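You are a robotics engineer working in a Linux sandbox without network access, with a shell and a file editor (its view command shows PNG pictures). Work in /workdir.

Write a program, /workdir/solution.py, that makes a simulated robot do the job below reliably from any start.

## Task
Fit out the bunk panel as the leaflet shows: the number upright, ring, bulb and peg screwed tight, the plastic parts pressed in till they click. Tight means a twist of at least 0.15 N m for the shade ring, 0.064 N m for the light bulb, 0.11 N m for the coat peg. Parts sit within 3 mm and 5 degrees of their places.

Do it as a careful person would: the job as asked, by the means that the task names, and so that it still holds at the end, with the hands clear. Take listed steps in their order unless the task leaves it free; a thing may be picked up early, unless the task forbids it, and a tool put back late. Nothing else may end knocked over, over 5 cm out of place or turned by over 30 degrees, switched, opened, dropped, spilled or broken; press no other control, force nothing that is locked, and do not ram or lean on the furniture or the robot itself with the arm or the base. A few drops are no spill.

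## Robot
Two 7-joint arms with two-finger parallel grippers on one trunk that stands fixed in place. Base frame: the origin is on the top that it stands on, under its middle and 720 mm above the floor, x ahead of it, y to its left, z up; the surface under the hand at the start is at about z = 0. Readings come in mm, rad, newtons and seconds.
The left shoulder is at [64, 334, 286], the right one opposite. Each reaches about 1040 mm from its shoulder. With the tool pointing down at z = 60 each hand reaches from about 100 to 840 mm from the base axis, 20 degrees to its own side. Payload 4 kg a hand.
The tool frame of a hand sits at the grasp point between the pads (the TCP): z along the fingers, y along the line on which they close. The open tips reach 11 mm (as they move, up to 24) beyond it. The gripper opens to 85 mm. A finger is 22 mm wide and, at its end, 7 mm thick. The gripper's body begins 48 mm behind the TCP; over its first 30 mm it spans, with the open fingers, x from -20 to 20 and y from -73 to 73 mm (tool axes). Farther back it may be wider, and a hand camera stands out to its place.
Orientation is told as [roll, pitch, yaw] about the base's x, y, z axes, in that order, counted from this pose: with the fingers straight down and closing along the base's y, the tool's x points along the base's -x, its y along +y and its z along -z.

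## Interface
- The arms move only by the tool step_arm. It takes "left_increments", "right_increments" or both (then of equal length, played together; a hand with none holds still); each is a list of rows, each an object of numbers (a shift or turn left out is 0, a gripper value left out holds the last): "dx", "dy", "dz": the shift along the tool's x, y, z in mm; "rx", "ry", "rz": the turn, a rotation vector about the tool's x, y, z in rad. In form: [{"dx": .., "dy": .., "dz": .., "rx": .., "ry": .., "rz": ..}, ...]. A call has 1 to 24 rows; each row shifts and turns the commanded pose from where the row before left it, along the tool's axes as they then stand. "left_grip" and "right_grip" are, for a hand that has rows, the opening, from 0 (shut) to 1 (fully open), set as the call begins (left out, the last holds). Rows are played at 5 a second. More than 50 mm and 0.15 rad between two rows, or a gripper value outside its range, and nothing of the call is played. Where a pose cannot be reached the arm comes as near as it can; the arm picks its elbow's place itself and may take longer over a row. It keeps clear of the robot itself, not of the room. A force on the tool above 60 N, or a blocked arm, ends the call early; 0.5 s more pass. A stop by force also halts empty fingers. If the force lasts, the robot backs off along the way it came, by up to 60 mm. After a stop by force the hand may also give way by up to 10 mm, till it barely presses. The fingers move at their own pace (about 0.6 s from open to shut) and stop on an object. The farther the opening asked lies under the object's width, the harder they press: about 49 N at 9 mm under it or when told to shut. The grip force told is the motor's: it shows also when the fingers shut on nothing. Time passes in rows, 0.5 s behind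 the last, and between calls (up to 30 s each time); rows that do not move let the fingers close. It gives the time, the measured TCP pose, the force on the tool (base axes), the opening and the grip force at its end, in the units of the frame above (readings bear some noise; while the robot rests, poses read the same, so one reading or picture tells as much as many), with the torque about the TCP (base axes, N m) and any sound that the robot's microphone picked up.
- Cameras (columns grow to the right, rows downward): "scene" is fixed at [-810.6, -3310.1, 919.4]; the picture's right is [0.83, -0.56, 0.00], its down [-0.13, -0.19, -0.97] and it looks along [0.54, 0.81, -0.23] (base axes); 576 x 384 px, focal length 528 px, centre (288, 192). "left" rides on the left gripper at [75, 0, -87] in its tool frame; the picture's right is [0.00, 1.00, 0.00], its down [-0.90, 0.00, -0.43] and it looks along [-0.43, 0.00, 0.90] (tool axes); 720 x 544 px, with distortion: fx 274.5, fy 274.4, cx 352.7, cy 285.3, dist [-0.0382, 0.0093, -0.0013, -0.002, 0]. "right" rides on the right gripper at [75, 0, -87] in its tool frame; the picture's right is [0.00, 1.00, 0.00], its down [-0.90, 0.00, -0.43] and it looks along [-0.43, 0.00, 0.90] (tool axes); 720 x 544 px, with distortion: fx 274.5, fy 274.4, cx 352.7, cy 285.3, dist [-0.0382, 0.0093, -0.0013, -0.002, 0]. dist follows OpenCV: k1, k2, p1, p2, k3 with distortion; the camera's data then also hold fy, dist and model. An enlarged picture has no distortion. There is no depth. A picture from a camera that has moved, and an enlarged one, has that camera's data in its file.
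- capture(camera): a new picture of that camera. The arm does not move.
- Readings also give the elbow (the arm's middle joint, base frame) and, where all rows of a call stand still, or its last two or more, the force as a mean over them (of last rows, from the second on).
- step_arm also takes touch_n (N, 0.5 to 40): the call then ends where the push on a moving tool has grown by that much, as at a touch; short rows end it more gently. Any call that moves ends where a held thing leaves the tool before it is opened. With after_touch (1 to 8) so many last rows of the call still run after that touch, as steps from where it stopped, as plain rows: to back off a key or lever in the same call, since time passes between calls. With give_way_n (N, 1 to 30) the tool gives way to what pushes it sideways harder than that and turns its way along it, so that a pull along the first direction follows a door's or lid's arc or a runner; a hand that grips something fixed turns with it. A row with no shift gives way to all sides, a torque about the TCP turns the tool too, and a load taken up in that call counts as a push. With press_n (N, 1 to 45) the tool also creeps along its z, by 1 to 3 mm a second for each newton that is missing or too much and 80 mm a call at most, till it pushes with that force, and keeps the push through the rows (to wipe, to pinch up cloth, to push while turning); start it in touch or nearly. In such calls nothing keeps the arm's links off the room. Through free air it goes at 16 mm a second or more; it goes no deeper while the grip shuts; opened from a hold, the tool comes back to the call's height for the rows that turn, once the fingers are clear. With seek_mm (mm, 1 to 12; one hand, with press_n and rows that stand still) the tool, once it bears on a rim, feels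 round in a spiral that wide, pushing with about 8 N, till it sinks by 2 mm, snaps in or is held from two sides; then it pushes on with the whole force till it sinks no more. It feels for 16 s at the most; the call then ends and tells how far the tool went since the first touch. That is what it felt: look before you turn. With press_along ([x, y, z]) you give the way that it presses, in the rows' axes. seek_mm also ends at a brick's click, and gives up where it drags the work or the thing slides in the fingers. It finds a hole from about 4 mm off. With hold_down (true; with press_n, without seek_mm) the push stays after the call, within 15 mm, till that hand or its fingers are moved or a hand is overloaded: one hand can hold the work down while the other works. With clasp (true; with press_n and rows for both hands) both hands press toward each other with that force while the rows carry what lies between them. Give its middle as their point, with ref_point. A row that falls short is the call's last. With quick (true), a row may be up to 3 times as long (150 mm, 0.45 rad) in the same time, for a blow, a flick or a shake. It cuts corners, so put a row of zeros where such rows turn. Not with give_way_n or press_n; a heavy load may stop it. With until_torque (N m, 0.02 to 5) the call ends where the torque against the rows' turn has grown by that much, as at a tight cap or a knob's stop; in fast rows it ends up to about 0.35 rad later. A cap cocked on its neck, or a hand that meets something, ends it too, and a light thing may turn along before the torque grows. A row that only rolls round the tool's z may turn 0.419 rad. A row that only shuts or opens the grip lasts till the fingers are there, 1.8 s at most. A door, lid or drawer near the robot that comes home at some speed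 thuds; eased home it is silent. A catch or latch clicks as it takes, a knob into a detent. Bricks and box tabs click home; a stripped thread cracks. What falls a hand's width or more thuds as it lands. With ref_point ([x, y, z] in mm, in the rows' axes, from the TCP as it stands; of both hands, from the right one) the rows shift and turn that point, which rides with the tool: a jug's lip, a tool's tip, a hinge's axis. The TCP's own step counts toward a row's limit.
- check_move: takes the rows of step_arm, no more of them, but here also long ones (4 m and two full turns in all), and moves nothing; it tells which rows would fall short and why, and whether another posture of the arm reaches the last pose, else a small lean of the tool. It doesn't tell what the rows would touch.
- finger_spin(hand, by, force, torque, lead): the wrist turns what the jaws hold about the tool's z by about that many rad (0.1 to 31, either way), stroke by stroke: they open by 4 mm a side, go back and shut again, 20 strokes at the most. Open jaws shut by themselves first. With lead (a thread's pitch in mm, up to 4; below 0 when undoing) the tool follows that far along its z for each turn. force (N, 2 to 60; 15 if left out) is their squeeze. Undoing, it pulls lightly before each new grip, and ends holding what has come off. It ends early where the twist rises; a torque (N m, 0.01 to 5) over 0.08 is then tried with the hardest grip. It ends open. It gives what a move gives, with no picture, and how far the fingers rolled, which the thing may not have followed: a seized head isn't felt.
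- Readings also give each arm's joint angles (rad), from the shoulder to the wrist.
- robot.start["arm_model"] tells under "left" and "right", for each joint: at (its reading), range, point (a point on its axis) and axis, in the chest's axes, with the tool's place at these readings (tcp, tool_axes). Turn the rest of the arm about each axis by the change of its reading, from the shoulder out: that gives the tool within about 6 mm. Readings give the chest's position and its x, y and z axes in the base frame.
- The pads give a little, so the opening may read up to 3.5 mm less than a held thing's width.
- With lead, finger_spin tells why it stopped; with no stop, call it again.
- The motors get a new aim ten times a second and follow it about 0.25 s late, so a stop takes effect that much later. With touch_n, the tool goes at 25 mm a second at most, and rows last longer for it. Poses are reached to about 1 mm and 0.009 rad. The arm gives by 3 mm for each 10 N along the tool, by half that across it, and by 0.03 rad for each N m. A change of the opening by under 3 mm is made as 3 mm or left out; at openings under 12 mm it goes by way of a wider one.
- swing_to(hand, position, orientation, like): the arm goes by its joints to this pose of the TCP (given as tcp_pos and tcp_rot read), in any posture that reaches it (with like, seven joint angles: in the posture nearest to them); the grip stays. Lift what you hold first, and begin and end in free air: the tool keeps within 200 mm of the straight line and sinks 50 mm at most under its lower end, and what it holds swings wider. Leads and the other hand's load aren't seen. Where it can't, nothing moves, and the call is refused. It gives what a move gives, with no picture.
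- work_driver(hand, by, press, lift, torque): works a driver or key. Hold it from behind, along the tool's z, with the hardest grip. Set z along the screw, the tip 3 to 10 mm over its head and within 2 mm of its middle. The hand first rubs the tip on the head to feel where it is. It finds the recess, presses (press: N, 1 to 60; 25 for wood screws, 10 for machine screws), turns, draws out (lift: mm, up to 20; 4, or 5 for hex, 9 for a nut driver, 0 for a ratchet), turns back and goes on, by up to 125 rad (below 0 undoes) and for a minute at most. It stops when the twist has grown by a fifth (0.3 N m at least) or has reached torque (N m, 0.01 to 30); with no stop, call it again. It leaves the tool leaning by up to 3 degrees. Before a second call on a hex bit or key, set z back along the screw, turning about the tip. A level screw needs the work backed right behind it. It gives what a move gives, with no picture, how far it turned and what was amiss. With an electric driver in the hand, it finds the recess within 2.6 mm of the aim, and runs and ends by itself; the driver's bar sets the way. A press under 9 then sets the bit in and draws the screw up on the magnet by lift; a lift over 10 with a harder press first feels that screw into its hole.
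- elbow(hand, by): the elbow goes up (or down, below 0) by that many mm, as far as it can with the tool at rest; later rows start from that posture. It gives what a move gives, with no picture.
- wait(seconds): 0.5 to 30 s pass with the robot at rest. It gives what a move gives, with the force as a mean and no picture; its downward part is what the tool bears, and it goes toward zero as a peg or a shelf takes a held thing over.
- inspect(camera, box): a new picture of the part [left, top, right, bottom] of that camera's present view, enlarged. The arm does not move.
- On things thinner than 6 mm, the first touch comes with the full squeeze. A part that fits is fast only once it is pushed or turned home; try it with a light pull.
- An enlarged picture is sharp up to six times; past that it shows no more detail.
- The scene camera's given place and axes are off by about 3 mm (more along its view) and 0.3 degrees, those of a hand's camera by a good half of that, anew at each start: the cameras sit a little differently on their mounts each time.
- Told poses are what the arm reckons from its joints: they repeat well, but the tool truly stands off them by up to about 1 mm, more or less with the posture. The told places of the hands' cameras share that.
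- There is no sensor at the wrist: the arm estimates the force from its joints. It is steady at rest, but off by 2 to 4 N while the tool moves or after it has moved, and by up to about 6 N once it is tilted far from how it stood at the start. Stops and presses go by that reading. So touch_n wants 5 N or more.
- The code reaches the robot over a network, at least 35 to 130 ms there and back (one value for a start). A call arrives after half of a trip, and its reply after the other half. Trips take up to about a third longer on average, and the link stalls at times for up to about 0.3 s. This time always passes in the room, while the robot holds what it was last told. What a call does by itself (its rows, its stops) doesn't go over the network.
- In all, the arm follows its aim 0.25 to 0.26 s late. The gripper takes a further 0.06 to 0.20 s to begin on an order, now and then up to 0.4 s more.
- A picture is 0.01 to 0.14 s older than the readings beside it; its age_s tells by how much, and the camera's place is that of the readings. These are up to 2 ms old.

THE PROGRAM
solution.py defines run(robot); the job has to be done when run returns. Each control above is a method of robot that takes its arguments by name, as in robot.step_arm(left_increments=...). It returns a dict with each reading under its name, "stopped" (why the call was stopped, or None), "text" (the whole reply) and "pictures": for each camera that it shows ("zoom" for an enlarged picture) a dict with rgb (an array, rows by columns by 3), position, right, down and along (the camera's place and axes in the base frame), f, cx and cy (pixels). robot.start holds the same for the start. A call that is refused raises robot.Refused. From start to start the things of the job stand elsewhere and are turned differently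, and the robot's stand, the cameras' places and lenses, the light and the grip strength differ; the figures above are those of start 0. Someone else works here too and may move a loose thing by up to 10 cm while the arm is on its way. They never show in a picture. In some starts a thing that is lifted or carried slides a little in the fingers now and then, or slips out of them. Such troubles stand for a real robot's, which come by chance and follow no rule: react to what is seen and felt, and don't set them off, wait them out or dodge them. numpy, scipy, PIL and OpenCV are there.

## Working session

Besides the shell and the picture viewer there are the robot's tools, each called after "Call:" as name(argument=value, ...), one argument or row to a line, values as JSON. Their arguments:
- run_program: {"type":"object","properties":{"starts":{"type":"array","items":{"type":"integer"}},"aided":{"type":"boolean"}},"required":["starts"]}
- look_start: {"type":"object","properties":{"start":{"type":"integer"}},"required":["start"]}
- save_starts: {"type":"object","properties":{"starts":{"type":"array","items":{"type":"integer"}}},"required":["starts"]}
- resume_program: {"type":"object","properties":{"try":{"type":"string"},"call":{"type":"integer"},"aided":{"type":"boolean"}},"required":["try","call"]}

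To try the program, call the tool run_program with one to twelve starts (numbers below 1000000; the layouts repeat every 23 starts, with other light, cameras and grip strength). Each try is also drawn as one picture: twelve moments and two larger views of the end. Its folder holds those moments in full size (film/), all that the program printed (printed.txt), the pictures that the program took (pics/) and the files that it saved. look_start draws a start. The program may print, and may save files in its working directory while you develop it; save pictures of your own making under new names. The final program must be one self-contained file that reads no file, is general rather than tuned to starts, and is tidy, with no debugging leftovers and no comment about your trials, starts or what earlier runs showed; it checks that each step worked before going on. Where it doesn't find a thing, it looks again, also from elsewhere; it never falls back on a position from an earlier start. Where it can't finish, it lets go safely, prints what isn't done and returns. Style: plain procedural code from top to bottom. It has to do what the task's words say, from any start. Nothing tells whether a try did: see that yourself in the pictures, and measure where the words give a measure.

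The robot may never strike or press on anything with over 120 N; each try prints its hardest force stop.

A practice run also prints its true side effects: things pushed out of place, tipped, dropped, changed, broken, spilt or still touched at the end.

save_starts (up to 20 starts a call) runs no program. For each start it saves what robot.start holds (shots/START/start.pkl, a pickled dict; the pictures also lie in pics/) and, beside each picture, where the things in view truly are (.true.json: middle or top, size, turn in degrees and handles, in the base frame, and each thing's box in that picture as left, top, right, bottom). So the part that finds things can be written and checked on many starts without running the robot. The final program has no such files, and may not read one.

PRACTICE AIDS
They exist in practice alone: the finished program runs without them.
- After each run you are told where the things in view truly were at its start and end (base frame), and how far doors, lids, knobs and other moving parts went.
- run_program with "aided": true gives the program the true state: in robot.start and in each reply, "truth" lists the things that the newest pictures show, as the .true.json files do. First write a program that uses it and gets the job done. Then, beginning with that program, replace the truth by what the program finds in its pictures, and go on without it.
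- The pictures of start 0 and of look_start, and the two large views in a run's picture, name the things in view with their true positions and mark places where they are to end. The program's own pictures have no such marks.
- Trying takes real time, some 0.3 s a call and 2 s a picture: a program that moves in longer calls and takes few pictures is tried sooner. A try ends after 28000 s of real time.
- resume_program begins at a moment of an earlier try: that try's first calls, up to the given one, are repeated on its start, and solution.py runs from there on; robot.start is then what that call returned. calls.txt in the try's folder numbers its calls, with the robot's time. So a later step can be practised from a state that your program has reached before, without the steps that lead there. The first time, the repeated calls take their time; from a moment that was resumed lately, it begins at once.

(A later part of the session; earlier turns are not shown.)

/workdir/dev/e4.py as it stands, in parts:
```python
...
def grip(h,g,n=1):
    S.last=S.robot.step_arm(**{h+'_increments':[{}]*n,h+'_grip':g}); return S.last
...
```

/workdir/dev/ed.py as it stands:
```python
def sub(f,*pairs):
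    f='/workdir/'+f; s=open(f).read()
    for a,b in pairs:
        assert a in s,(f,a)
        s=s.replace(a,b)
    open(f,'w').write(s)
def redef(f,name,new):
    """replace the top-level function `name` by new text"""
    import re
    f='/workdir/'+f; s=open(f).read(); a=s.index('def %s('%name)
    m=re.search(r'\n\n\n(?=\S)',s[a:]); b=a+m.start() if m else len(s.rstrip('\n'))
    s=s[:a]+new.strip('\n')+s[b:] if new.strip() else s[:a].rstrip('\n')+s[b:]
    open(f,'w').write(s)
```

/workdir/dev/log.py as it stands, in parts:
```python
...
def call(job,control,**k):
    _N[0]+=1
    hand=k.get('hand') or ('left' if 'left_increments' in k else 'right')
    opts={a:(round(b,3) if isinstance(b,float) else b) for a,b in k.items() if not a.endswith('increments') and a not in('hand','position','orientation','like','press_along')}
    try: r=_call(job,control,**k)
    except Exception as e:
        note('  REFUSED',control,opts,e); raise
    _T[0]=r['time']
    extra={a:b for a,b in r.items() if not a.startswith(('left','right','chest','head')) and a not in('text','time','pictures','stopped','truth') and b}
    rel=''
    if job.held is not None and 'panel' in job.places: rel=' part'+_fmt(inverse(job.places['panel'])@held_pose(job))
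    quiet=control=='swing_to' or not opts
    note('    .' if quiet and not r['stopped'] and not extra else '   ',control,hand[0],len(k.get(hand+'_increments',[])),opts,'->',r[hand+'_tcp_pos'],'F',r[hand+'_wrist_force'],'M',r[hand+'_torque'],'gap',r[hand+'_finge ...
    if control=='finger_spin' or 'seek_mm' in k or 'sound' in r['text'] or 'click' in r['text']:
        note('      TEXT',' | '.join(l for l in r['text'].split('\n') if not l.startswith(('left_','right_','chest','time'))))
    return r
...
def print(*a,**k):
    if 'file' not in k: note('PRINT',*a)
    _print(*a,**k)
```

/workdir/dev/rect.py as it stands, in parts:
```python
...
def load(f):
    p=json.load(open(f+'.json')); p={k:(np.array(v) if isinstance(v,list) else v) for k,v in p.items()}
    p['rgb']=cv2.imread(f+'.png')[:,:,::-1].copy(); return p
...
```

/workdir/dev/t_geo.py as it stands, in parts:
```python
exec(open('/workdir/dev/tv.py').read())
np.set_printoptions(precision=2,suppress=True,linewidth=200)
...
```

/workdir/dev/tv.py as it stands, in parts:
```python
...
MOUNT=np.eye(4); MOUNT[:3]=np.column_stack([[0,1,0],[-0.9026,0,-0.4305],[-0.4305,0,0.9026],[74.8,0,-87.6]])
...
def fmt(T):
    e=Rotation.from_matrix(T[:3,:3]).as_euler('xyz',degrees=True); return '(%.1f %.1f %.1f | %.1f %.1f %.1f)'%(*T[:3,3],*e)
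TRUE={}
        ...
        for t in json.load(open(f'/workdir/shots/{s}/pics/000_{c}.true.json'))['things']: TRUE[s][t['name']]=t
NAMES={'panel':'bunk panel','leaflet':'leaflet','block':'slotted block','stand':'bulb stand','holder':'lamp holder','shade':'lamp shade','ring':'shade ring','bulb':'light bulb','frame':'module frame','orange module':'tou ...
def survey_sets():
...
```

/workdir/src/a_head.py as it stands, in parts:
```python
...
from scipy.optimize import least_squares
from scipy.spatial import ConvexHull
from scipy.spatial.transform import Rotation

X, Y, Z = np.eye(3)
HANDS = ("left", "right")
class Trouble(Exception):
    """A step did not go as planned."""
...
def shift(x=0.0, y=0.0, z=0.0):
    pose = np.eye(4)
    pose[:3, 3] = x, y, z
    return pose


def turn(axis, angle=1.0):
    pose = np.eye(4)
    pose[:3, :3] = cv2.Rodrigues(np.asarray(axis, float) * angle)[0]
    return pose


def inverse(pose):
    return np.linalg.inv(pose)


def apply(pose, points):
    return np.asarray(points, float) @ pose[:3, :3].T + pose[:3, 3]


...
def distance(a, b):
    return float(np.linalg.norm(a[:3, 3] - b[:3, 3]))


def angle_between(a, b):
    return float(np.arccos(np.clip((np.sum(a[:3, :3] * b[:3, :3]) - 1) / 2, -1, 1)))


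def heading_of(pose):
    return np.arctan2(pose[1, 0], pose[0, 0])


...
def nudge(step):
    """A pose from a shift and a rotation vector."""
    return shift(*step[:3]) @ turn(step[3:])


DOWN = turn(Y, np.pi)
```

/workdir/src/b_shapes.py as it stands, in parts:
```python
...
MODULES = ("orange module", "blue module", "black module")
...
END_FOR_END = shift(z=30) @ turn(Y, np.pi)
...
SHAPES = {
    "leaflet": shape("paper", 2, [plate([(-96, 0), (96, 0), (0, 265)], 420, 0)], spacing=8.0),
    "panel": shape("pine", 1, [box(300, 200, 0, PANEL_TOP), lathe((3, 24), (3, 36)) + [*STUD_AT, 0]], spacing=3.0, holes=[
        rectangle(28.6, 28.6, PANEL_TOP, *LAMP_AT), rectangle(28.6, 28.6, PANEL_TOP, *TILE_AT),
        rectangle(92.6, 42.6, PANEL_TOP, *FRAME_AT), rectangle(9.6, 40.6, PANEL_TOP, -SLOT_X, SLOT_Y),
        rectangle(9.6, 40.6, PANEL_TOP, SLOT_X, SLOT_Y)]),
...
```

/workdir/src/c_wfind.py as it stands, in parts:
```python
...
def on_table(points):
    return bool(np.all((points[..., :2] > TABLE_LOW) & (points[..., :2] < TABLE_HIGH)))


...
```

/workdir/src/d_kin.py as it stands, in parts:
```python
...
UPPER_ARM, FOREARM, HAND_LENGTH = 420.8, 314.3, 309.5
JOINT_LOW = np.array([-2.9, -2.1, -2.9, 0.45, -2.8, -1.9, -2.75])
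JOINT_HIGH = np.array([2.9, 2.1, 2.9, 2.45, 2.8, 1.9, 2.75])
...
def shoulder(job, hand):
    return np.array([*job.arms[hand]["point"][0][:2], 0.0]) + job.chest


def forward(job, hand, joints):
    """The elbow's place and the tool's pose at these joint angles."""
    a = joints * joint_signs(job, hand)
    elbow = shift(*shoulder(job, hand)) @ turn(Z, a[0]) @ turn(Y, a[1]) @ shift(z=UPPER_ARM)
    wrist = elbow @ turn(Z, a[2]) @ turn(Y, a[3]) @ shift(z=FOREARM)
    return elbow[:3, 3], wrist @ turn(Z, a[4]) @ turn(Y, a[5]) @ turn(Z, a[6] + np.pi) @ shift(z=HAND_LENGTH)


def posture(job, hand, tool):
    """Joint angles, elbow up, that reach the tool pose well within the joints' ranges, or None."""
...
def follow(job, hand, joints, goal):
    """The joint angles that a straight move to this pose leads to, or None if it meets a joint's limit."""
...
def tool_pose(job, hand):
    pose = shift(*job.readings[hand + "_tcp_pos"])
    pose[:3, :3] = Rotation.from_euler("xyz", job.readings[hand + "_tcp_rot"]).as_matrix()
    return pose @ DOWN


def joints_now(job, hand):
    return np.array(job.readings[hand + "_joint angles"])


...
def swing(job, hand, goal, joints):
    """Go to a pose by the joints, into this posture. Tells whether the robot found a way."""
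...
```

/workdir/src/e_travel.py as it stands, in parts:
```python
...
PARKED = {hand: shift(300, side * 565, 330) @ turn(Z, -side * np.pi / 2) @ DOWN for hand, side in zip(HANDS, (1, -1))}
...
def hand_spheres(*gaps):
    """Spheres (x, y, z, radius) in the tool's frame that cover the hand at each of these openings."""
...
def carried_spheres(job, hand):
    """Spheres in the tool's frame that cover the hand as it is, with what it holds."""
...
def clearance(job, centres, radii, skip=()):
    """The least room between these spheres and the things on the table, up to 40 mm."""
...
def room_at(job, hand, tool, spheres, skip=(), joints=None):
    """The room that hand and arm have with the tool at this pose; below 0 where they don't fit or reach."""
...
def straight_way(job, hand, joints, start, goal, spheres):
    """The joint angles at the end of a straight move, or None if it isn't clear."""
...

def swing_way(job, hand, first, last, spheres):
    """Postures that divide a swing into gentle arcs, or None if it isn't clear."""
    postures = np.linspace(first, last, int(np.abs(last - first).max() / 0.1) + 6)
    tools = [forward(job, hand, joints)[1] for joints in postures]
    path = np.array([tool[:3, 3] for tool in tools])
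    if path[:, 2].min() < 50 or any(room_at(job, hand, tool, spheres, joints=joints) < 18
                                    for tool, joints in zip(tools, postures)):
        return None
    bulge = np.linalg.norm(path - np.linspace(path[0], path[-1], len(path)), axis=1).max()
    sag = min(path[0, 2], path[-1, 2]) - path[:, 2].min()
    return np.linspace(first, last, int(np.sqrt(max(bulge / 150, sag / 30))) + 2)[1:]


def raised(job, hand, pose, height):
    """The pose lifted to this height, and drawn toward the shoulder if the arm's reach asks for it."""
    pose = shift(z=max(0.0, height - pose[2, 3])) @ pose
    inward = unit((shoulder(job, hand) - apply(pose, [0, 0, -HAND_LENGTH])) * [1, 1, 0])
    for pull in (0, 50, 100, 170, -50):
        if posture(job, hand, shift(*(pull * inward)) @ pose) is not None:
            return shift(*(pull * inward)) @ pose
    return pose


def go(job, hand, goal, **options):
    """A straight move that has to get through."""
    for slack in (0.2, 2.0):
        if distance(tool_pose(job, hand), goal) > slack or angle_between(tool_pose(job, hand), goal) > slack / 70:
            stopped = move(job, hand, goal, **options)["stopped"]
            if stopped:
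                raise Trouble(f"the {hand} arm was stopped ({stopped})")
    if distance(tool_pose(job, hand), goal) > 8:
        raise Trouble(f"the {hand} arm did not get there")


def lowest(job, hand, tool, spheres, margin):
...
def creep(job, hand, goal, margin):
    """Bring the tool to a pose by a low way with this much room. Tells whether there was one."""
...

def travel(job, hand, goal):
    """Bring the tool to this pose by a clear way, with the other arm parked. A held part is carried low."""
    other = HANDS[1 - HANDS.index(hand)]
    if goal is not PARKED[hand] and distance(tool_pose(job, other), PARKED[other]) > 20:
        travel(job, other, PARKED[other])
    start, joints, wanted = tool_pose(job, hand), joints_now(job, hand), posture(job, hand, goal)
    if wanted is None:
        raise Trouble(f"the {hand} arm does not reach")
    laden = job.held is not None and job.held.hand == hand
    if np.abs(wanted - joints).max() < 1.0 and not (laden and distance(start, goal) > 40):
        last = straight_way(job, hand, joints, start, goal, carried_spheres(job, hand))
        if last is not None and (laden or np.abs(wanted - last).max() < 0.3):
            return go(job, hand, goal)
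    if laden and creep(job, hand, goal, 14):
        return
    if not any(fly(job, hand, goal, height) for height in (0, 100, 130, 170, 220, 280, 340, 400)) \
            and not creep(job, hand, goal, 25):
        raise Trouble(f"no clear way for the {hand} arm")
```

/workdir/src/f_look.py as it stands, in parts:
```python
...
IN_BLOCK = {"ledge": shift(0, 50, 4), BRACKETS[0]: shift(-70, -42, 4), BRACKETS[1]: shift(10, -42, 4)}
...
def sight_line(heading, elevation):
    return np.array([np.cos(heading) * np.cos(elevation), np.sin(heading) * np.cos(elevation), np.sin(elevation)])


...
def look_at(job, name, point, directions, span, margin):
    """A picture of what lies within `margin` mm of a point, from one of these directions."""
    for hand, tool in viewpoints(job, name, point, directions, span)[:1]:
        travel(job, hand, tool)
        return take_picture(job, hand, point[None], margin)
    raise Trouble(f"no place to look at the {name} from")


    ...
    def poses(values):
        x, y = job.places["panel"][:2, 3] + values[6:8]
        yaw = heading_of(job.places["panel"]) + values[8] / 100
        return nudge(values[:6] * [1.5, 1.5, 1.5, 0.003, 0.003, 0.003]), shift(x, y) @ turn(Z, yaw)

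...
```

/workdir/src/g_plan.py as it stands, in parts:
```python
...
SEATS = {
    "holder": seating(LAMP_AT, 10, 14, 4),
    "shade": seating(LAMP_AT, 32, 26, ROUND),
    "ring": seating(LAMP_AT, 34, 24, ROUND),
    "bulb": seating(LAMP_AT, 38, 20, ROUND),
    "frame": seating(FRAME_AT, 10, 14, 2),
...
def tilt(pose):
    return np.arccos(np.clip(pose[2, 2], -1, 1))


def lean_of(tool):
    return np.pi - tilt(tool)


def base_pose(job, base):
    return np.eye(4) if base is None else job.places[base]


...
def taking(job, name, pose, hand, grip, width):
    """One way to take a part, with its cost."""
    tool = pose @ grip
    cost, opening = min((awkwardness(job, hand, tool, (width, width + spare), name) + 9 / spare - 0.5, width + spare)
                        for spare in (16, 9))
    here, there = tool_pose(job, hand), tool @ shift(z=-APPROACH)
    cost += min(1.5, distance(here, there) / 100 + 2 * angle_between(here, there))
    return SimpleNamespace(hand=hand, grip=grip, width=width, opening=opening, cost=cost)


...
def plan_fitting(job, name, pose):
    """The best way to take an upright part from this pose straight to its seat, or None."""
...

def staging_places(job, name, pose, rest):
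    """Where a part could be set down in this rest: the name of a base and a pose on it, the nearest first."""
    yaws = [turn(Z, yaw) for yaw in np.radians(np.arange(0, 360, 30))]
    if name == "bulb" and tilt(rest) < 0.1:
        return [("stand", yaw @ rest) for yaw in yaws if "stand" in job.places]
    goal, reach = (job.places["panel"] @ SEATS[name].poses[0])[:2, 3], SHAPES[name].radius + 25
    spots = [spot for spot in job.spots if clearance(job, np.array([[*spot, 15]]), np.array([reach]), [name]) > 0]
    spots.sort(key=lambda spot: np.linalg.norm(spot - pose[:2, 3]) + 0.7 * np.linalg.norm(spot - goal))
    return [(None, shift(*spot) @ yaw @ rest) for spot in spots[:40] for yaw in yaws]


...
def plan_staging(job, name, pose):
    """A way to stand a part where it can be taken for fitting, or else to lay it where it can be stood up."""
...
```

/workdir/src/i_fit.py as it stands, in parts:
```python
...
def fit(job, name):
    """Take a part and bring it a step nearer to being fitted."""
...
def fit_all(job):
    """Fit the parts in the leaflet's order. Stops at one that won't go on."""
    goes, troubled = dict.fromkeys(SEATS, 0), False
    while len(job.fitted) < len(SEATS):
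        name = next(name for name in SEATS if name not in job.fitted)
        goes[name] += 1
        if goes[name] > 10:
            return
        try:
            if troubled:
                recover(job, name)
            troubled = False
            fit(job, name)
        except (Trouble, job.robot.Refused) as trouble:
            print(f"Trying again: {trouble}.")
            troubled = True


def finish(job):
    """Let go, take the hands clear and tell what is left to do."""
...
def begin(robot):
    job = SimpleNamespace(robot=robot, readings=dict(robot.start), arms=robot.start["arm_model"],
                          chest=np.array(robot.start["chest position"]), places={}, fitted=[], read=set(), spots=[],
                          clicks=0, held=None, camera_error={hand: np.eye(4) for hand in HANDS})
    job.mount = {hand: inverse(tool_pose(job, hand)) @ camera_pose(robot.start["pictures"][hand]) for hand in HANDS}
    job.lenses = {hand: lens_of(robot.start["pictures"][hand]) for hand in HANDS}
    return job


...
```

```bash
cd /workdir; cat > dev/t_sim.py <<'EOF'
"""kinematic dry run of the whole program with the vision stubbed"""
exec(open('/workdir/dev/tv.py').read())
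np.set_printoptions(precision=2,suppress=True,linewidth=200)
ST=pickle.load(open('/workdir/shots/0/start.pkl','rb'))
class Refused(Exception): pass
class Fake:
    Refused=Refused
    def __init__(s,job): s.job=job; s.q={}; s.gap={h:85.0 for h in HANDS}; s.width=None; s.t=0; s.bad=[]; s.high=0; s.calls=0
    def put(s,h,T,gap=85.0): s.q[h]=posture(s.job,h,T); s.gap[h]=gap
    def reply(s,stopped=None,heard=None):
        r={'stopped':stopped,'heard':heard,'time':s.t}; s.calls+=1
        for h in HANDS:
            T=forward(s.job,h,s.q[h])[1]
            r.update({h+'_tcp_pos':T[:3,3],h+'_tcp_rot':Rotation.from_matrix((T@DOWN)[:3,:3]).as_euler('xyz'),h+'_joint angles':s.q[h],h+'_finger_gap':s.gap[h]})
        return r
    def check(s,h,q):
        job=s.job; T=forward(job,h,q)[1]
        r=room_at(job,h,T,hand_spheres(round(s.gap[h])),[s.name]+(['panel','frame'] if s.name in ('frame',*MODULES) else []),joints=q)
        if r<-1.5 and r!=-100: s.bad.append('hit%.0f(%s)'%(r,s.name))
        if job.held is not None and job.held.hand==h:
            s.high=max(s.high,apply(T@inverse(job.held.grip),SHAPES[job.held.name].corners)[:,2].min())
    def step_arm(s,**k):
        h='left' if 'left_increments' in k else 'right'; rows=k[h+'_increments']; s.t+=0.7+0.2*len(rows)
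        if h+'_grip' in k: s.gap[h]=max(k[h+'_grip']*85,s.width or 0)
        T=forward(s.job,h,s.q[h])[1]
        for row in rows:
            v=np.array([row.get(a,0.0) for a in ('dx','dy','dz','rx','ry','rz')])
            assert np.linalg.norm(v[:3])<=50 and np.linalg.norm(v[3:])<=0.15
            if not v.any(): continue
            T=T@nudge(v); q=follow(s.job,h,s.q[h],T)
            if q is None: s.bad.append('short(%s)'%s.name); break
            s.q[h]=q; s.check(h,q)
        return s.reply(heard='snap' if k.get('press_n',0)>=30 and (s.job.held is None or s.rng.random()<.5) else None)
    def swing_to(s,hand,position,orientation,like):
        s.t+=1+np.abs(np.array(like)-s.q[hand]).max()
        for q in np.linspace(s.q[hand],like,12): s.check(hand,q)
        s.q[hand]=np.array(like); return s.reply()
    def finger_spin(s,**k): s.t+=100; return s.reply('twist')
def mkjob(places,spots,seed=0):
    job=SimpleNamespace(readings={},arms=ST['arm_model'],chest=np.array(ST['chest position']),mount={h:MOUNT for h in HANDS},held=None,camera_error={h:np.eye(4) for h in HANDS},places=dict(places),spots=spots,fitted=[],read=set(),clicks=0)
    job.robot=Fake(job); job.robot.rng=np.random.default_rng(seed); job.robot.name=None
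    for h in HANDS: job.robot.put(h,PARKED[h])
    job.readings=job.robot.reply(); return job
def from_pickle(f):
    J=pickle.load(open(f,'rb')); job=mkjob(J['places'],J['spots']); job.fitted=J['fitted']; job.read=J['read']; return job
EOF
cat > /tmp/d1.py <<'EOF'
exec(open('/workdir/dev/t_sim.py').read())
def why(job,hand,goal):
    sp=carried_spheres(job,hand); start=tool_pose(job,hand); q=joints_now(job,hand)
    print('q',q,'->',posture(job,hand,goal),'room',room_at(job,hand,start,sp),room_at(job,hand,goal,sp))
    for H in (0,100,130,170,220,280,340,400):
        up,over=raised(job,hand,start,H),raised(job,hand,goal,H)
        first,last=straight_way(job,hand,q,start,up,sp),posture(job,hand,over)
        print(H,up[:3,3],'follow',follow(job,hand,q,up) is not None,'first',first is not None,'last',last is not None and straight_way(job,hand,last,over,goal,sp) is not None, first is not None and last is not None and swing_way(job,hand,first,last,sp) is not None)
job=from_pickle(sorted(glob.glob('runs/021_start51/job_262*'))[0]); n='blue module'
pl=plan_staging(job,n,job.places[n]); job.places[n]=pl.seat; job.robot.put('right',pl.seat@pl.grip@shift(z=-65),49.7); job.readings=job.robot.reply()
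pl=plan_fitting(job,n,job.places[n]); print(pl.hand); why(job,'right',PARKED['right'])
job=from_pickle(sorted(glob.glob('runs/021_start52/job_*orange*'))[1]); n='orange module'
job.places[n]=shift(211.7,-309.6,12.7)@np.block([[Rotation.from_euler('xyz',[-19.6,89.9,142.1],degrees=True).as_matrix(),np.zeros((3,1))],[np.zeros(3),1]])
pl=plan_staging(job,n,job.places[n]); print(pl.hand); why(job,pl.hand,job.places[n]@pl.grip@shift(z=-65))
EOF
OMP_NUM_THREADS=1 python3 /tmp/d1.py
```

```text
left
q [ 0.34  1.03 -0.    1.72  2.4  -1.32 -0.31] -> [-0.77  0.07 -0.    1.71 -0.    1.36 -0.8 ] room 25.378346872799057 40.0
0 [282.37 -36.01  56.58] follow True first True last True False
100 [282.37 -36.01 100.  ] follow True first True last True False
130 [282.37 -36.01 130.  ] follow True first True last True False
170 [282.37 -36.01 170.  ] follow True first True last True False
220 [282.37 -36.01 220.  ] follow True first True last True False
280 [282.37 -36.01 280.  ] follow True first True last True False
340 [282.37 -36.01 340.  ] follow True first True last True True
400 [235.2 -52.6 400. ] follow True first True last True True
left
q [-0.77  0.07  0.    1.71 -0.    1.36 -0.8 ] -> [ 1.23  1.22  0.    0.48 -0.21  1.6   2.24] room 40.0 11.56613016222056
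0 [300. 565. 330.] follow True first True last True False
100 [300. 565. 330.] follow True first True last True False
130 [300. 565. 330.] follow True first True last False False
170 [300. 565. 330.] follow True first True last False False
220 [300. 565. 330.] follow True first True last False False
280 [300. 565. 330.] follow True first True last False True
340 [300. 565. 340.] follow True first True last False True
400 [300. 565. 400.] follow True first True last False False
```

```bash
cd /workdir; for s in 47 54 56; do echo == $s; python3 dev/lg.py 021_start$s bulb frame -v | grep -E "approach|held bulb|base stand|touch_n: 6|PRINT|=====|@" | sed -E 's/ M \[[^]]*\]//; s/-> \[[^,]*,[^,]*,/z/' | cut -c1-150 | head -24; done
```

```text
== 47
135 358s ===== bulb
135  plan_staging bulb right cost 3.6 open 61 lean 26/45 base stand from (220.6 -205.9 5 | 0 71 82.4) to (376 -6.7 3.7 | 0.1 0.1 0)
140  plan_staging bulb right cost 2.6 open 61 lean 26/45 base stand from (228.6 -205.2 6.5 | 0 71 92.5) to (376 -6.7 3.7 | 0.1 0.1 0)
142  approach bulb right cost 2.6 open 61 lean 26/45 base stand from (228.6 -205.3 6.8 | 0 71 92.5) to (376 -6.7 3.7 | 0.1 0.1 0)
154  held bulb a0.88 (1.6 -0.1 1 | -0.1 0.1 -0.2)
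154  base stand a0.93 change (-0.6 -0.2 0.1 | 0 0 0.2)
154  base stand a0.93 change (0 0 0.1 | 0 0 0)
156   r 10 {touch_n: 6} F [-1.3,1.2,-0.6] gap 45.2 22.8 part(-214.5 -52.5 22.1 | 0.5 0.3 -96) @4 touch 
157  PRINT Trying again: the bulb met something.
161   r 17 {touch_n: 6} F [-1.7,-0.3,0.4] gap 44.8 21.2 part(-398 115 2.9 | 0.3 70.7 -3) @16 touch 
166 418s ===== bulb
166  plan_staging bulb right cost 3.6 open 61 lean 26/45 base stand from (226.8 -208.6 6.5 | 0 71 82.3) to (375.4 -6.9 3.9 | 0.1 0.1 0.2)
168  approach bulb right cost 3.6 open 61 lean 26/45 base stand from (233.6 -207.9 6.1 | 0 71 90.3) to (375.4 -6.9 3.9 | 0.1 0.1 0.2)
180  held bulb a0.87 (1.6 -0.5 1.2 | -0.2 -0.1 -0.2)
180  base stand a0.92 change (0.8 0.4 0.1 | 0 0 -0.5)
180  base stand a0.92 change (0 0 0 | 0 0 0)
182   r 10 {touch_n: 6} F [-1.6,0.8,-0.7] gap 43.9 17.6 part(-214.5 -54.2 21.8 | 0.7 0.1 -96.3) @4 touch 
183  PRINT Trying again: the bulb met something.
187   r 16 {touch_n: 6} F [-0.8,0.1,0.4] gap 43.9 18.2 part(-399.9 109.7 2.7 | -0.2 70.9 -5.8) @15 touch 
192 464s ===== bulb
192  plan_staging bulb left cost 3.6 open 61 lean 26/45 base stand from (226.8 -208.6 6.3 | 0 71 82) to (376.2 -6.6 4 | 0.1 0.1 29.8)
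198  approach bulb left cost 3.6 open 61 lean 26/45 base stand from (228.1 -207.4 5.2 | 0 71 82.8) to (376.2 -6.6 4 | 0.1 0.1 29.8)
205  held bulb a0.88 (-0.1 -0.4 0 | 0.1 0.7 -0.1)
205  base stand a0.90 change (1.1 1.6 -0.3 | 0 -0.1 0.4)
== 54
108 318s ===== bulb
108  plan_staging bulb left cost 3.7 open 61 lean 26/45 base stand from (240.2 -157.5 5.2 | 0 70.9 59.3) to (374.9 -107.6 4.2 | -0.2 -0.1 -90)
111  approach bulb left cost 3.7 open 61 lean 26/45 base stand from (244.6 -159.9 6.1 | 0 71 65) to (374.9 -107.6 4.2 | -0.2 -0.1 -90)
119  held bulb a0.86 (0.9 -0.1 -0.2 | 0 -0.6 0)
119  base stand a0.91 change (0.2 0 -0.2 | 0 0 0.1)
119  base stand a0.91 change (0 0 -0.1 | 0 0 0)
121   l 10 {touch_n: 6} F [1.8,-0.2,0.5] gap 45.2 28.2 part(209.4 81.7 21.5 | 0.3 -0.4 0) @5 touch 
122  PRINT Trying again: the bulb met something.
127   l 16 {touch_n: 6} F [0.6,0.7,1.4] gap 45.2 28.2 part(260.9 -50.1 4.2 | 0.2 70.6 155.3) @15 touch 
131 370s ===== bulb
131  plan_staging bulb left cost 3.6 open 61 lean 26/45 base stand from (241.5 -161.6 7.1 | 0 71.1 55.3) to (375.1 -107.5 3.8 | -0.2 -0.1 -89.9)
133  approach bulb left cost 3.6 open 61 lean 26/45 base stand from (244.5 -163.4 5.5 | 0 71 59.8) to (375.1 -107.5 3.8 | -0.2 -0.1 -89.9)
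141  held bulb a0.92 (0.7 -0.5 0.8 | -0.2 0 -0.2)
141  base stand a0.84 change (-0.1 -0.2 0.1 | 0 0 -0.1)
141  base stand a0.84 change (0 0 0.1 | 0 0 0)
143   l 10 {touch_n: 6} F [-0.3,0.8,4.5] gap 43.5 22.6 part(209.2 81.9 4.1 | -0.1 -0.1 0) 
145 398s ===== bulb
152  approach bulb right cost 2.6 open 61 lean 0/0 base panel from (373.4 -106.6 5.3 | 0 0 -87.1) to (340.6 198.5 38.2 | 0 -0.1 -75.1)
159  held bulb a0.74 (0.8 0.3 0.2 | 0.1 0.5 0)
162   r 11 {touch_n: 7} F [0.7,1.5,0.4] gap 44.5 27.7 part(-101.3 44.1 55.3 | -0.1 0.6 15.2) @7 touch 
== 56
137 370s ===== bulb
137  plan_staging bulb right cost 4.9 open 54 lean 26/45 base stand from (174.5 -391.3 5.9 | 0 71 7) to (375.3 -406.9 4.6 | 0.1 0 60.2)
140  plan_staging bulb right cost 3.7 open 54 lean 26/45 base stand from (174.3 -382.6 6.1 | 0 71 -3) to (375.3 -406.9 4.6 | 0.1 0 60.2)
142  plan_staging bulb right cost 3.5 open 61 lean 26/45 base stand from (175.8 -373.8 6.3 | 0 71 -13.3) to (375.3 -406.9 4.6 | 0.1 0 60.2)
144  plan_staging bulb right cost 3.8 open 54 lean 26/45 base stand from (174.5 -383.4 6.3 | 0 71 -1.9) to (375.3 -406.9 4.6 | 0.1 0 60.2)
146  approach bulb right cost 3.8 open 54 lean 26/45 base stand from (174.5 -383.7 6.1 | 0 71 -2) to (375.3 -406.9 4.6 | 0.1 0 60.2)
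153  held bulb a0.87 (0.6 0.1 1.1 | -0.1 -1 -0.1)
153  base stand a0.87 change (0.7 0.9 0 | 0 0 -0.1)
153  base stand a0.88 change (0 0 0 | 0 0 0)
155   r 10 {touch_n: 6} F [0.3,-0.3,0.7] gap 44.4 19.7 part(220.6 79.9 21 | 0.3 0 150.6) @4 touch
156  PRINT Trying again: the bulb met something.
161   r 17 {touch_n: 6} F [0.6,0.3,2.4] gap 44.4 19.2 part(200.2 -122.3 2.9 | 1.1 71.7 89.4) @16 touch
165 418s ===== bulb
165  plan_staging bulb right cost 4.9 open 54 lean 26/45 base stand from (173.3 -389.2 6.4 | 0 71 4.8) to (376 -405.9 4.6 | 0.1 0 60.1)
167  approach bulb right cost 4.9 open 54 lean 26/45 base stand from (173.8 -384.8 5.5 | 0 71 0) to (376 -405.9 4.6 | 0.1 0 60.1)
174  held bulb a0.92 (0.7 0.2 -0.1 | 0.1 -1.3 0.1)
174  base stand a0.93 change (0.1 0 0 | 0 0 -0.2)
174  base stand a0.94 change (0 0 0 | 0 0 0)
176   r 10 {touch_n: 6} F [0.8,-0.1,1.4] gap 44 19.2 part(220.8 80.1 3.8 | 0.4 0.1 150.6) @10 touch
178 441s ===== bulb
183  approach bulb right cost 2.9 open 61 lean 0/0 base panel from (373.9 -405.6 5.1 | 0.1 0 59.7) to (344.9 -86.9 38.8 | -0.2 0.3 104.5)
190  held bulb a0.80 (7 2.1 0.6 | -1.6 7.5 0)
193  held bulb a0.77 (0 -0.1 -0.6 | -0.2 0.1 0)
196   r 11 {touch_n: 7} F [0.4,0.5,1.9] gap 44.4 24.8 part(-98.4 46.9 46 | -0.2 0.1 -165.2) @8 touch
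```

```bash
cd /workdir; python3 dev/lg.py 021_start47 | grep -B5 -A6 "held thing left" | grep -v TROUBLE | sed -E 's/ M \[[^]]*\]//; s/-> \[[^,]*,[^,]*,/z/' | cut -c1-170 | head -50; echo; for s in 46 47 48 49 50 51 52 53 54 55 56 57; do python3 dev/lg.py 021_start$s | grep " held " | grep -v @ | awk -v s=$s '{x=$0; sub(/.*\(/,"",x); gsub(/[|)]/,"",x); split(x,a," "); if (a[1]^2+a[2]^2+a[3]^2>7 || a[4]^2+a[5]^2+a[6]^2>9) print s,$0}'; done
```

```text
338  look_from_aside blue module True (291.2 -129.3 13 | -130.4 89.9 -55.6)
338  plan_staging blue module left cost 4.1 open 48 lean 45/45 base None from (291.2 -129.3 13 | -130.4 89.9 -55.6) to (340 -120 0 | 0 0 0)
344  seen_again blue module True a0.94 (291.5 -128.2 11.7 | 144.4 89.9 -140.6)
344  approach blue module left cost 4.1 open 48 lean 45/45 base None from (291.5 -128.2 11.7 | 144.4 89.9 -140.6) to (340 -120 0 | 0 0 0)
348  low_way None
350  PRINT Trying again: the left arm was stopped (stopped (left hand): the held thing left the tool; the commanded pose is now the measured one).
354  find_again blue module(127.3 80.9 15.4 | 90 0 172.5)
354 834s ===== blue module
356  seen_again blue module True a0.94 (127.7 81.2 15.9 | 90 0 172.1)
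356  look_from_aside blue module True (131.8 110.9 15.9 | 90 0 -7.9)
356  plan_staging blue module right cost 3.8 open 40 lean 15/15 base None from (131.8 110.9 15.9 | 90 0 -7.9) to (212.5 -47 16 | 90 0 30)
364  seen_again blue module True a0.79 (131.2 110.7 16.6 | 89.9 -0.1 -8.1)
--
537 1154s ===== peg
537  plan_staging peg left cost 4.1 open 46 lean 22/60 base None from (407.8 381 9.6 | 0.1 81.9 62.8) to (460 360 0 | 0 0 -60)
543  seen_again peg True a0.72 (407.4 380.9 11.6 | 0.1 81.8 63.3)
543  approach peg left cost 4.1 open 46 lean 22/60 base None from (407.4 380.9 11.6 | 0.1 81.8 63.3) to (460 360 0 | 0 0 -60)
547  low_way 20 poses z 66 66 56 58 60 60 60 60 59 70
549   l 11 F [0.7,1.3,-1.2] gap 17.6 0 part(199.8 -208 18.2 | 5.9 24.7 -115.9) @1 the held thing left the tool 
549  PRINT Trying again: the left arm was stopped (@1 the held thing left the tool; the commanded pose is now the measured one).
555  find_again peg(498.3 420.2 10.3 | 0 81.9 145.5)
555 1191s ===== peg
555  plan_staging peg left cost 4.4 open 46 lean 22/60 base None from (498.3 420.2 10.3 | 0 81.9 145.5) to (460 360 0 | 0 0 -60)
558  seen_again peg True a0.69 (499 419.7 11.2 | 0.1 81.9 145.6)
558  approach peg left cost 4.4 open 46 lean 22/60 base None from (499 419.7 11.2 | 0.1 81.9 145.6) to (460 360 0 | 0 0 -60)
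562  low_way 25 poses z 65 51 56 58 119 138 129 79 51

46 279  held frame a0.83 (1.7 -0.1 2.9 | -0.2 0.9 0.2)
46 342  held blue module a0.81 (-4 0 0.9 | -0.2 0.2 -0.3)
47 398  held blue module a0.90 (1.6 -0.4 2.5 | -0.3 0.7 -0.4)
47 671  held right bracket a0.94 (-1.5 -0.1 2.3 | -0.6 -1.3 -0.7)
49 142  held bulb a0.78 (-4.9 -0.9 5.5 | 0.1 -6.4 -0.1)
49 144  held bulb a0.84 (3.3 -0.3 -5.4 | 0 6.8 0)
51 174  held frame a0.88 (0.2 -1.1 3.6 | 0.4 -0.5 0.3)
55 81  held shade a0.85 (0.8 0.4 -4.1 | 0.1 -0.2 0.8)
56 190  held bulb a0.80 (7 2.1 0.6 | -1.6 7.5 0)
57 143  held bulb a0.83 (3.6 -1.9 0.6 | 2.5 4 -0.1)
```

```bash
cd /workdir; cat > /tmp/ed2.py <<'EOF'
exec(open('/workdir/dev/ed.py').read())
sub('src/a_head.py',('from scipy.spatial import ConvexHull\n','from scipy.spatial import ConvexHull\nfrom scipy.spatial.distance import cdist\n'))
redef('src/e_travel.py','room_at','''
def other_hand(hand):
    return HANDS[1 - HANDS.index(hand)]


def arm_spheres(job, hand, tool, spheres, joints):
    """Centres and radii of spheres that cover the hand at this pose, and the arm behind it."""
    elbow, wrist = forward(job, hand, joints)[0], apply(tool, [0, 0, -HAND_LENGTH])
    arm = np.vstack([np.linspace(shoulder(job, hand), elbow, 7)[3:], np.linspace(elbow, wrist, 6)[1:]])
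    return np.vstack([apply(tool, spheres[:, :3]), arm]), np.r_[spheres[:, 3], np.full(len(arm), 60)]


def room_at(job, hand, tool, spheres, skip=(), joints=None):
    """The room that hand and arm have with the tool at this pose; below 0 where they don't fit or reach."""
    above_table = np.min(spheres[:, :3] @ tool[2, :3] - spheres[:, 3]) + tool[2, 3]
    if joints is None and above_table > 1:
        joints = posture(job, hand, tool)
    if joints is None or above_table <= 1:
        return -100.0
    centres, radii = arm_spheres(job, hand, tool, spheres, joints)
    parked, parked_radii = job.parked[other_hand(hand)]
    return min(clearance(job, centres, radii, skip), np.min(cdist(centres, parked) - radii[:, None] - parked_radii))
''')
redef('src/e_travel.py','swing_way','''
def swing_way(job, hand, first, last, spheres):
    """Postures that divide a swing into gentle arcs, or None if it isn't clear."""
    postures = np.linspace(first, last, int(np.abs(last - first).max() / 0.1) + 6)
    tools = [forward(job, hand, joints)[1] for joints in postures]
    path, steps = np.array([tool[:3, 3] for tool in tools]), np.arange(len(tools))
    margins = np.minimum(6 + 4 * np.minimum(steps, steps[::-1]), 18)
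    if path[:, 2].min() < 50 or any(room_at(job, hand, tool, spheres, joints=joints) < margin
                                    for tool, joints, margin in zip(tools, postures, margins)):
        return None
    bulge = np.linalg.norm(path - np.linspace(path[0], path[-1], len(path)), axis=1).max()
    sag = min(path[0, 2], path[-1, 2]) - path[:, 2].min()
    return np.linspace(first, last, int(np.sqrt(max(bulge / 150, sag / 30))) + 2)[1:]


def swing_route(job, hand, first, last, spheres, detours):
    """Postures that lead from the first to the last by clear swings, or None. So many detours are tried."""
    if swing_way(job, hand, first, last, spheres) is not None:
        return [last]
    trees = [[first]], [[last]]
    for i in range(detours):
        scatter = job.random.normal(size=7) * [0.3, 0.4, 0, 0.4, 0.6, 0.6, 0.3] * (0.5 + i / detours)
        via = np.clip(first + job.random.random() * (last - first) + scatter, JOINT_LOW, JOINT_HIGH)
        if room_at(job, hand, forward(job, hand, via)[1], spheres, joints=via) < 25:
            continue
        for tree in trees:
            route = min(tree, key=lambda route: np.linalg.norm(route[-1] - via) + len(route) / 2)
            if swing_way(job, hand, route[-1], via, spheres) is not None:
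                tree.append(route + [via])
        outward, homeward = trees[0][-1], trees[1][-1]
        if outward[-1] is via and homeward[-1] is via:
            return outward[1:] + homeward[-2::-1]
    return None
''')
redef('src/e_travel.py','fly','''
def fly(job, hand, goal, heights, detours=0):
    """Rise to the first of these heights that can be reached, and swing to a pose. Tells whether that could be done."""
    spheres, start = carried_spheres(job, hand), tool_pose(job, hand)
    up, over, first, last = None, None, None, None
    for height in heights:
        if first is None:
            up = raised(job, hand, start, height)
            first = straight_way(job, hand, joints_now(job, hand), start, up, spheres)
        if last is None:
            over = raised(job, hand, goal, height)
            last = posture(job, hand, over)
            if last is not None and straight_way(job, hand, last, over, goal, spheres) is None:
                last = None
    route = None if first is None or last is None else swing_route(job, hand, first, last, spheres, detours)
    if route is None:
        return False
    go(job, hand, up)
    for via in route:
        stages = swing_way(job, hand, joints_now(job, hand), via, spheres)
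        if stages is None or not all(swing(job, hand, forward(job, hand, stage)[1], stage) for stage in stages):
            return False
    go(job, hand, goal)
    return True
''')
redef('src/e_travel.py','travel','''
def travel(job, hand, goal):
    """Bring the tool to this pose by a clear way, with the other arm parked. A held part is carried low."""
    other = other_hand(hand)
    if goal is not PARKED[hand] and distance(tool_pose(job, other), PARKED[other]) > 20:
        travel(job, other, PARKED[other])
    start, joints, wanted = tool_pose(job, hand), joints_now(job, hand), posture(job, hand, goal)
    if wanted is None:
        raise Trouble(f"the {hand} arm does not reach")
    laden = job.held is not None and job.held.hand == hand
    if np.abs(wanted - joints).max() < 1.0 and not (laden and distance(start, goal) > 40):
        last = straight_way(job, hand, joints, start, goal, carried_spheres(job, hand))
        if last is not None and (laden or np.abs(wanted - last).max() < 0.3):
            return go(job, hand, goal)
    if not (laden and creep(job, hand, goal, 14)
            or any(fly(job, hand, goal, [height]) for height in (0, 100, 130, 170, 220, 280, 340))
            or any(fly(job, hand, goal, (170, 130, 100, 70, 0), detours) for detours in (100, 300, 600))
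            or creep(job, hand, goal, 14)):
        raise Trouble(f"no clear way for the {hand} arm")
''')
sub('src/i_fit.py',('''                          clicks=0, held=None, camera_error={hand: np.eye(4) for hand in HANDS})
''','''                          clicks=0, held=None, camera_error={hand: np.eye(4) for hand in HANDS},
                          random=np.random.default_rng(0), setbacks=0)
    job.parked = {hand: arm_spheres(job, hand, pose, hand_spheres(85)[-7:], posture(job, hand, pose))
                  for hand, pose in PARKED.items()}
'''),
('''            troubled = False
            fit(job, name)
''','''            troubled, job.setbacks = False, max(0, goes[name] - 3)
            fit(job, name)
'''))
sub('src/g_plan.py',('''    cost += min(1.5, distance(here, there) / 100 + 2 * angle_between(here, there))
''','''    cost += min(1.5, distance(here, there) / 100 + 2 * angle_between(here, there)) + job.setbacks * job.random.random()
'''),
('''    spots.sort(key=lambda spot: np.linalg.norm(spot - pose[:2, 3]) + 0.7 * np.linalg.norm(spot - goal))
''','''    fitters = [hand for hand in HANDS if reaches(job, hand, goal)]
    spots.sort(key=lambda spot: np.linalg.norm(spot - pose[:2, 3]) + 0.7 * np.linalg.norm(spot - goal)
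               + 1000 * (tilt(pose) < 0.2 and not any(reaches(job, hand, spot) for hand in fitters)))
'''),
('''def staging_places(''','''def reaches(job, hand, spot):
    """Whether this hand can come straight down on a spot."""
    return all(any(posture(job, hand, shift(*spot, z) @ turn(Z, yaw) @ DOWN) is not None for yaw in (0, np.pi))
               for z in (20, 80))


def staging_places('''))
EOF
python3 /tmp/ed2.py
cat >> dev/t_sim.py <<'EOF'
_mk=mkjob
def mkjob(places,spots,seed=0):
    job=_mk(places,spots,seed); job.random=np.random.default_rng(seed); job.setbacks=0
    job.parked={hand:arm_spheres(job,hand,pose,hand_spheres(85)[-7:],posture(job,hand,pose)) for hand,pose in PARKED.items()}
    return job
# ---- stubs
def take_picture(job,hand,*a,**k): job.robot.t+=0.5; return SimpleNamespace(pose=tool_pose(job,hand)@MOUNT)
def seen_again(job,name,pic): return True
def measure_held(job,pic): pass
def measure_base(job,*a): pass
def turned_by_number(p,pic): return p
def turned_by_plug(p,pic): return p
def turned_by_face(p,pic): return p
def find_again(job,name,near):
    look_at(job,name,job.places[name][:3,3]*[1,1,0]+30*Z,[Z]+[sight_line(h,1.15) for h in np.arange(8)*np.pi/4],270,170)
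def check_seated(job,name,hand):
    job.places[name]=job.places['panel']@SEATS[name].poses[0]; job.fitted.append(name)
_lower=lower
def lower(job,goal,height):
    h=max(height,0)
    if job.held.name in MODULES and height>0 and job.robot.rng.random()<.5: h=9.5
    _lower(job,goal,h)
_take=take
def take(job,name,plan):
    job.robot.width=plan.width; job.robot.name=name; _take(job,name,plan); job.robot.width=None
    job.trace.append('%s%s%.0f/%.0f'%(name[:3],plan.hand[0].upper(),np.degrees(lean_of(job.held.origin@plan.grip)),np.degrees(lean_of(base_pose(job,plan.base)@plan.seat@plan.grip))))
_fly=fly
def fly(job,hand,goal,heights,detours=0):
    r=_fly(job,hand,goal,heights,detours)
    if r and (job.held is not None or detours): job.robot.bad.append(('LADEN%s'%job.held.name[:3] if job.held else '')+('rrt%d'%detours if detours else 'fly%d'%heights[0]))
    return r
def layout(s,seed=None):
    """true layout s; with a seed the loose parts are turned and shifted at random"""
    rng=np.random.default_rng(seed or 0); T=TRUE[s]; pl={}
    full=pickle.load(open('/workdir/dev/layouts.pkl','rb'))[s]
    for k,p in full.items(): pl[k]=p
    tmp=SimpleNamespace(places=pl)
    if seed:
        for k in SEATS:
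            if k in IN_BLOCK: continue
            m=SHAPES[k]; old=pl.pop(k); c=apply(old,m.middle)*[1,1,0]
            for _ in range(50):
                p=shift(*(c+np.r_[rng.uniform(-70,70,2),0]))@turn(Z,rng.uniform(0,6.28))@shift(*-c)@old
                if k in MODULES and rng.random()<.5: p=p@END_FOR_END
                pts=apply(p,m.edges[::6,0])
                if on_table(pts) and clearance(tmp,pts,np.zeros(len(pts)))>18 and apply(p,m.middle)[0]>20: break
            else: p=old
            pl[k]=p
    spots=[(x,y) for x in range(160,560,60) for y in range(-600,601,60) if clearance(tmp,np.array([[x,y,5.]]),np.array([50.]))>0]
    return pl,spots
def dry(pl,spots,seed=0,tag=''):
    job=mkjob(pl,spots,seed); job.trace=[]; t=time.time(); msgs=[]
    globals()['print']=lambda *a,**k: msgs.append(a[0].replace('Trying again: ',''))
    try: fit_all(job); finish(job)
    finally: del globals()['print']
    from collections import Counter
    print(tag,'cpu %.0f sim %.0f high %.0f takes %d'%(time.time()-t,job.robot.t,job.robot.high,len(job.trace)),dict(Counter(job.robot.bad)),dict(Counter(msgs[:-1])),msgs[-1][:26],flush=True)
    return job
if __name__=='__main__' and 't_sim' in sys.argv[0]:
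    for a in sys.argv[1:]:
        s,_,seed=a.partition(':'); job=dry(*layout(int(s),int(seed or 0)),seed=int(seed or 0)+int(s),tag=a)
EOF
cat > /tmp/lay.py <<'EOF'
exec(open('/workdir/dev/tv.py').read())
out={}
for d in glob.glob('/workdir/runs/021_start*'):
    out[int(d.split('start')[1])%23]=pickle.load(open(sorted(glob.glob(d+'/job_*.pkl'))[0],'rb'))['places']
for s in range(23):
    if s in out: continue
    T=TRUE[s]; miss=[k for k,v in NAMES.items() if v not in T]; print(s,miss)
print(TRUE[3]['coat peg'],TRUE[3]['bunk panel'],TRUE[3]['leaflet'])
for k in ('peg','panel','leaflet','bulb','orange module','block'): print(k,fmt(out[3][k]),TRUE[3].get(NAMES[k],{}).get('turn'))
pickle.dump(out,open('/workdir/dev/layouts.pkl','wb'))
EOF
python3 /tmp/lay.py; ls /tmp/found*.pkl
```

```text
12 ['block', 'stand']
13 ['block', 'blue module', 'ledge']
14 ['black module', 'peg']
15 ['ring', 'orange module', 'blue module', 'black module', 'ledge']
16 ['block', 'stand']
17 ['block', 'orange module']
18 ['leaflet', 'block']
19 ['block', 'peg']
20 ['block', 'shade']
21 ['block', 'ring']
22 ['frame', 'peg']
{'name': 'coat peg', 'centre': [462.0, 461.0, 14.0], 'size': [30.0, 30.0, 40.0], 'yaw': 164.0, 'tilt': 80, 'foot_top_z': [-5.0, 32.0], 'box': [620, 263, 655, 293]} {'name': 'bunk panel', 'centre': [295.0, 200.0, 18.0], 'size': [300.0, 200.0, 36.0], 'yaw': -90.0, 'tilt': 0, 'foot_top_z': [0.0, 36.0], 'box': [368, 46, 658, 236]} {'name': 'leaflet', 'centre': [571.0, 187.0, 133.0], 'size': [420.0, 193.0, 265.0], 'yaw': -94.0, 'tilt': 0, 'foot_top_z': [0.0, 265.0], 'box': [301, 275, 726, 553]}
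peg (443.1 465.8 10.2 | 0.0 82.0 -16.1) None
panel (295.8 200.7 0.0 | 0.0 0.0 -89.9) None
leaflet (572.9 188.7 -0.9 | 0.1 0.0 -93.6) None
bulb (149.3 113.2 6.5 | -0.0 70.9 160.5) None
orange module (253.4 -7.4 12.1 | -53.7 89.9 22.8) None
block (233.1 511.5 0.2 | 0.2 -0.2 -80.3) None
/tmp/found23.pkl
/tmp/found24.pkl
/tmp/found25.pkl
/tmp/found27.pkl
/tmp/found29.pkl
/tmp/found30.pkl
/tmp/found33.pkl
/tmp/found35.pkl
/tmp/found36.pkl
/tmp/found38.pkl
/tmp/found41.pkl
/tmp/found42.pkl
/tmp/found44.pkl
/tmp/found45.pkl
```

```bash
cd /workdir; cat > /tmp/lay.py <<'EOF'
exec(open('/workdir/dev/tv.py').read())
out=pickle.load(open('/workdir/dev/layouts.pkl','rb'))
for s in (35,36,38,41,42,44,45):
    p=pickle.load(open(f'/tmp/found{s}.pkl','rb'))
    b=p['block']
    T=TRUE[s%23]
    ref=[t for k,t in T.items() if k=='phone ledge']
    if np.cos(heading_of(b)+np.pi/2)<0: b=b@turn(Z,np.pi)
    p['block']=b
    for k,v in IN_BLOCK.items(): p[k]=b@v
    p['shade']=shift(*p['shade'][:2,3])
    out[s%23]=p; print(s,[k for k in SHAPES if k not in p], ref and (ref[0]['centre'],p['ledge'][:2,3].round()))
pickle.dump(out,open('/workdir/dev/layouts.pkl','wb'))
EOF
python3 /tmp/lay.py; export OMP_NUM_THREADS=1; (timeout 560 python3 dev/t_sim.py 0 1 2 3 4 5 6 7 8 9 > /tmp/a.txt 2>&1 &  timeout 560 python3 dev/t_sim.py 10 11 12 13 15 18 19 21 22 > /tmp/b.txt 2>&1; wait); cat /tmp/a.txt /tmp/b.txt | cut -c1-260
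```

```text
35 [] ([311.0, 205.0, 38.0], array([312., 202.]))
36 [] []
38 [] []
41 [] ([386.0, 513.0, 38.0], array([383., 512.]))
42 [] ([323.0, 412.0, 38.0], array([323., 411.]))
44 [] ([271.0, 401.0, 38.0], array([270., 402.]))
45 [] ([345.0, 389.0, 38.0], array([342., 390.]))
0 cpu 20 sim 1046 high 460 takes 23 {'LADENbulfly340': 1} {} All parts are fitted.
1 cpu 52 sim 770 high 411 takes 17 {'hit-2(cover)': 1, 'hit-5(cover)': 1, 'hit-8(cover)': 2, 'hit-11(cover)': 4, 'hit-14(cover)': 1, 'hit-16(cover)': 12, 'hit-15(cover)': 1, 'hit-3(cover)': 1, 'short(cover)': 2} {'no clear way for the left arm.': 10, 'The arms
2 cpu 33 sim 1011 high 363 takes 21 {'rrt100': 2, 'LADENpegrrt100': 1, 'hit-4(tile)': 7, 'hit-7(tile)': 2, 'hit-10(tile)': 1, 'hit-13(tile)': 2, 'hit-16(tile)': 1, 'hit-19(tile)': 1, 'hit-23(tile)': 2, 'hit-27(tile)': 4, 'hit-25(tile)': 1, 'hit-2(tile)': 3, 'h
3 cpu 19 sim 995 high 133 takes 20 {} {} All parts are fitted.
4 cpu 24 sim 1148 high 99 takes 24 {'rrt100': 1} {} All parts are fitted.
5 cpu 37 sim 826 high 75 takes 17 {'rrt100': 3} {'no way to take the peg.': 10} Not fitted: peg, tile, lef
6 cpu 23 sim 129 high 231 takes 3 {'hit-4(ring)': 1, 'hit-7(ring)': 1, 'hit-10(ring)': 2, 'hit-13(ring)': 1, 'hit-17(ring)': 2, 'hit-20(ring)': 1, 'hit-23(ring)': 1, 'hit-26(ring)': 12, 'hit-25(ring)': 1, 'hit-9(ring)': 1, 'hit-8(ring)': 2, 'short(ring)': 12, 
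7 cpu 23 sim 1098 high 482 takes 23 {'LADENbulrrt100': 1, 'hit-3(blue module)': 1} {} All parts are fitted.
8 cpu 34 sim 1103 high 374 takes 25 {'hit-3(orange module)': 2, 'hit-5(orange module)': 1, 'hit-11(orange module)': 3, 'LADENblafly340': 1} {'no clear way for the left arm.': 1} All parts are fitted.
9 cpu 32 sim 1106 high 128 takes 22 {'short(peg)': 1} {} All parts are fitted.
10 cpu 29 sim 1054 high 136 takes 23 {'rrt100': 1} {} All parts are fitted.
11 cpu 21 sim 936 high 318 takes 18 {} {} All parts are fitted.
12 cpu 26 sim 1091 high 259 takes 26 {'hit-5(holder)': 4} {} All parts are fitted.
13 cpu 22 sim 1084 high 320 takes 23 {'hit-6(blue module)': 1, 'hit-21(blue module)': 1, 'hit-30(blue module)': 2, 'hit-27(blue module)': 1, 'hit-7(blue module)': 1, 'rrt100': 1} {} All parts are fitted.
15 cpu 20 sim 1089 high 178 takes 24 {'LADENblarrt100': 1} {} All parts are fitted.
18 cpu 18 sim 1051 high 135 takes 21 {'rrt100': 2} {} All parts are fitted.
19 cpu 23 sim 1092 high 137 takes 24 {'LADENfrafly130': 1, 'rrt100': 1} {} All parts are fitted.
21 cpu 63 sim 705 high 75 takes 14 {'hit-10(orange module)': 1, 'hit-13(orange module)': 3, 'hit-4(orange module)': 3} {'no clear way for the left arm.': 9} Not fitted: black module, 
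22 cpu 27 sim 714 high 166 takes 15 {'rrt100': 1, 'short(peg)': 14} {'no clear way for the right arm.': 1, 'the right arm does not reach.': 2, 'the right arm did not get there.': 6, 'The arms are not parked: the right arm did not get there.': 1} Not fitted: pe
```

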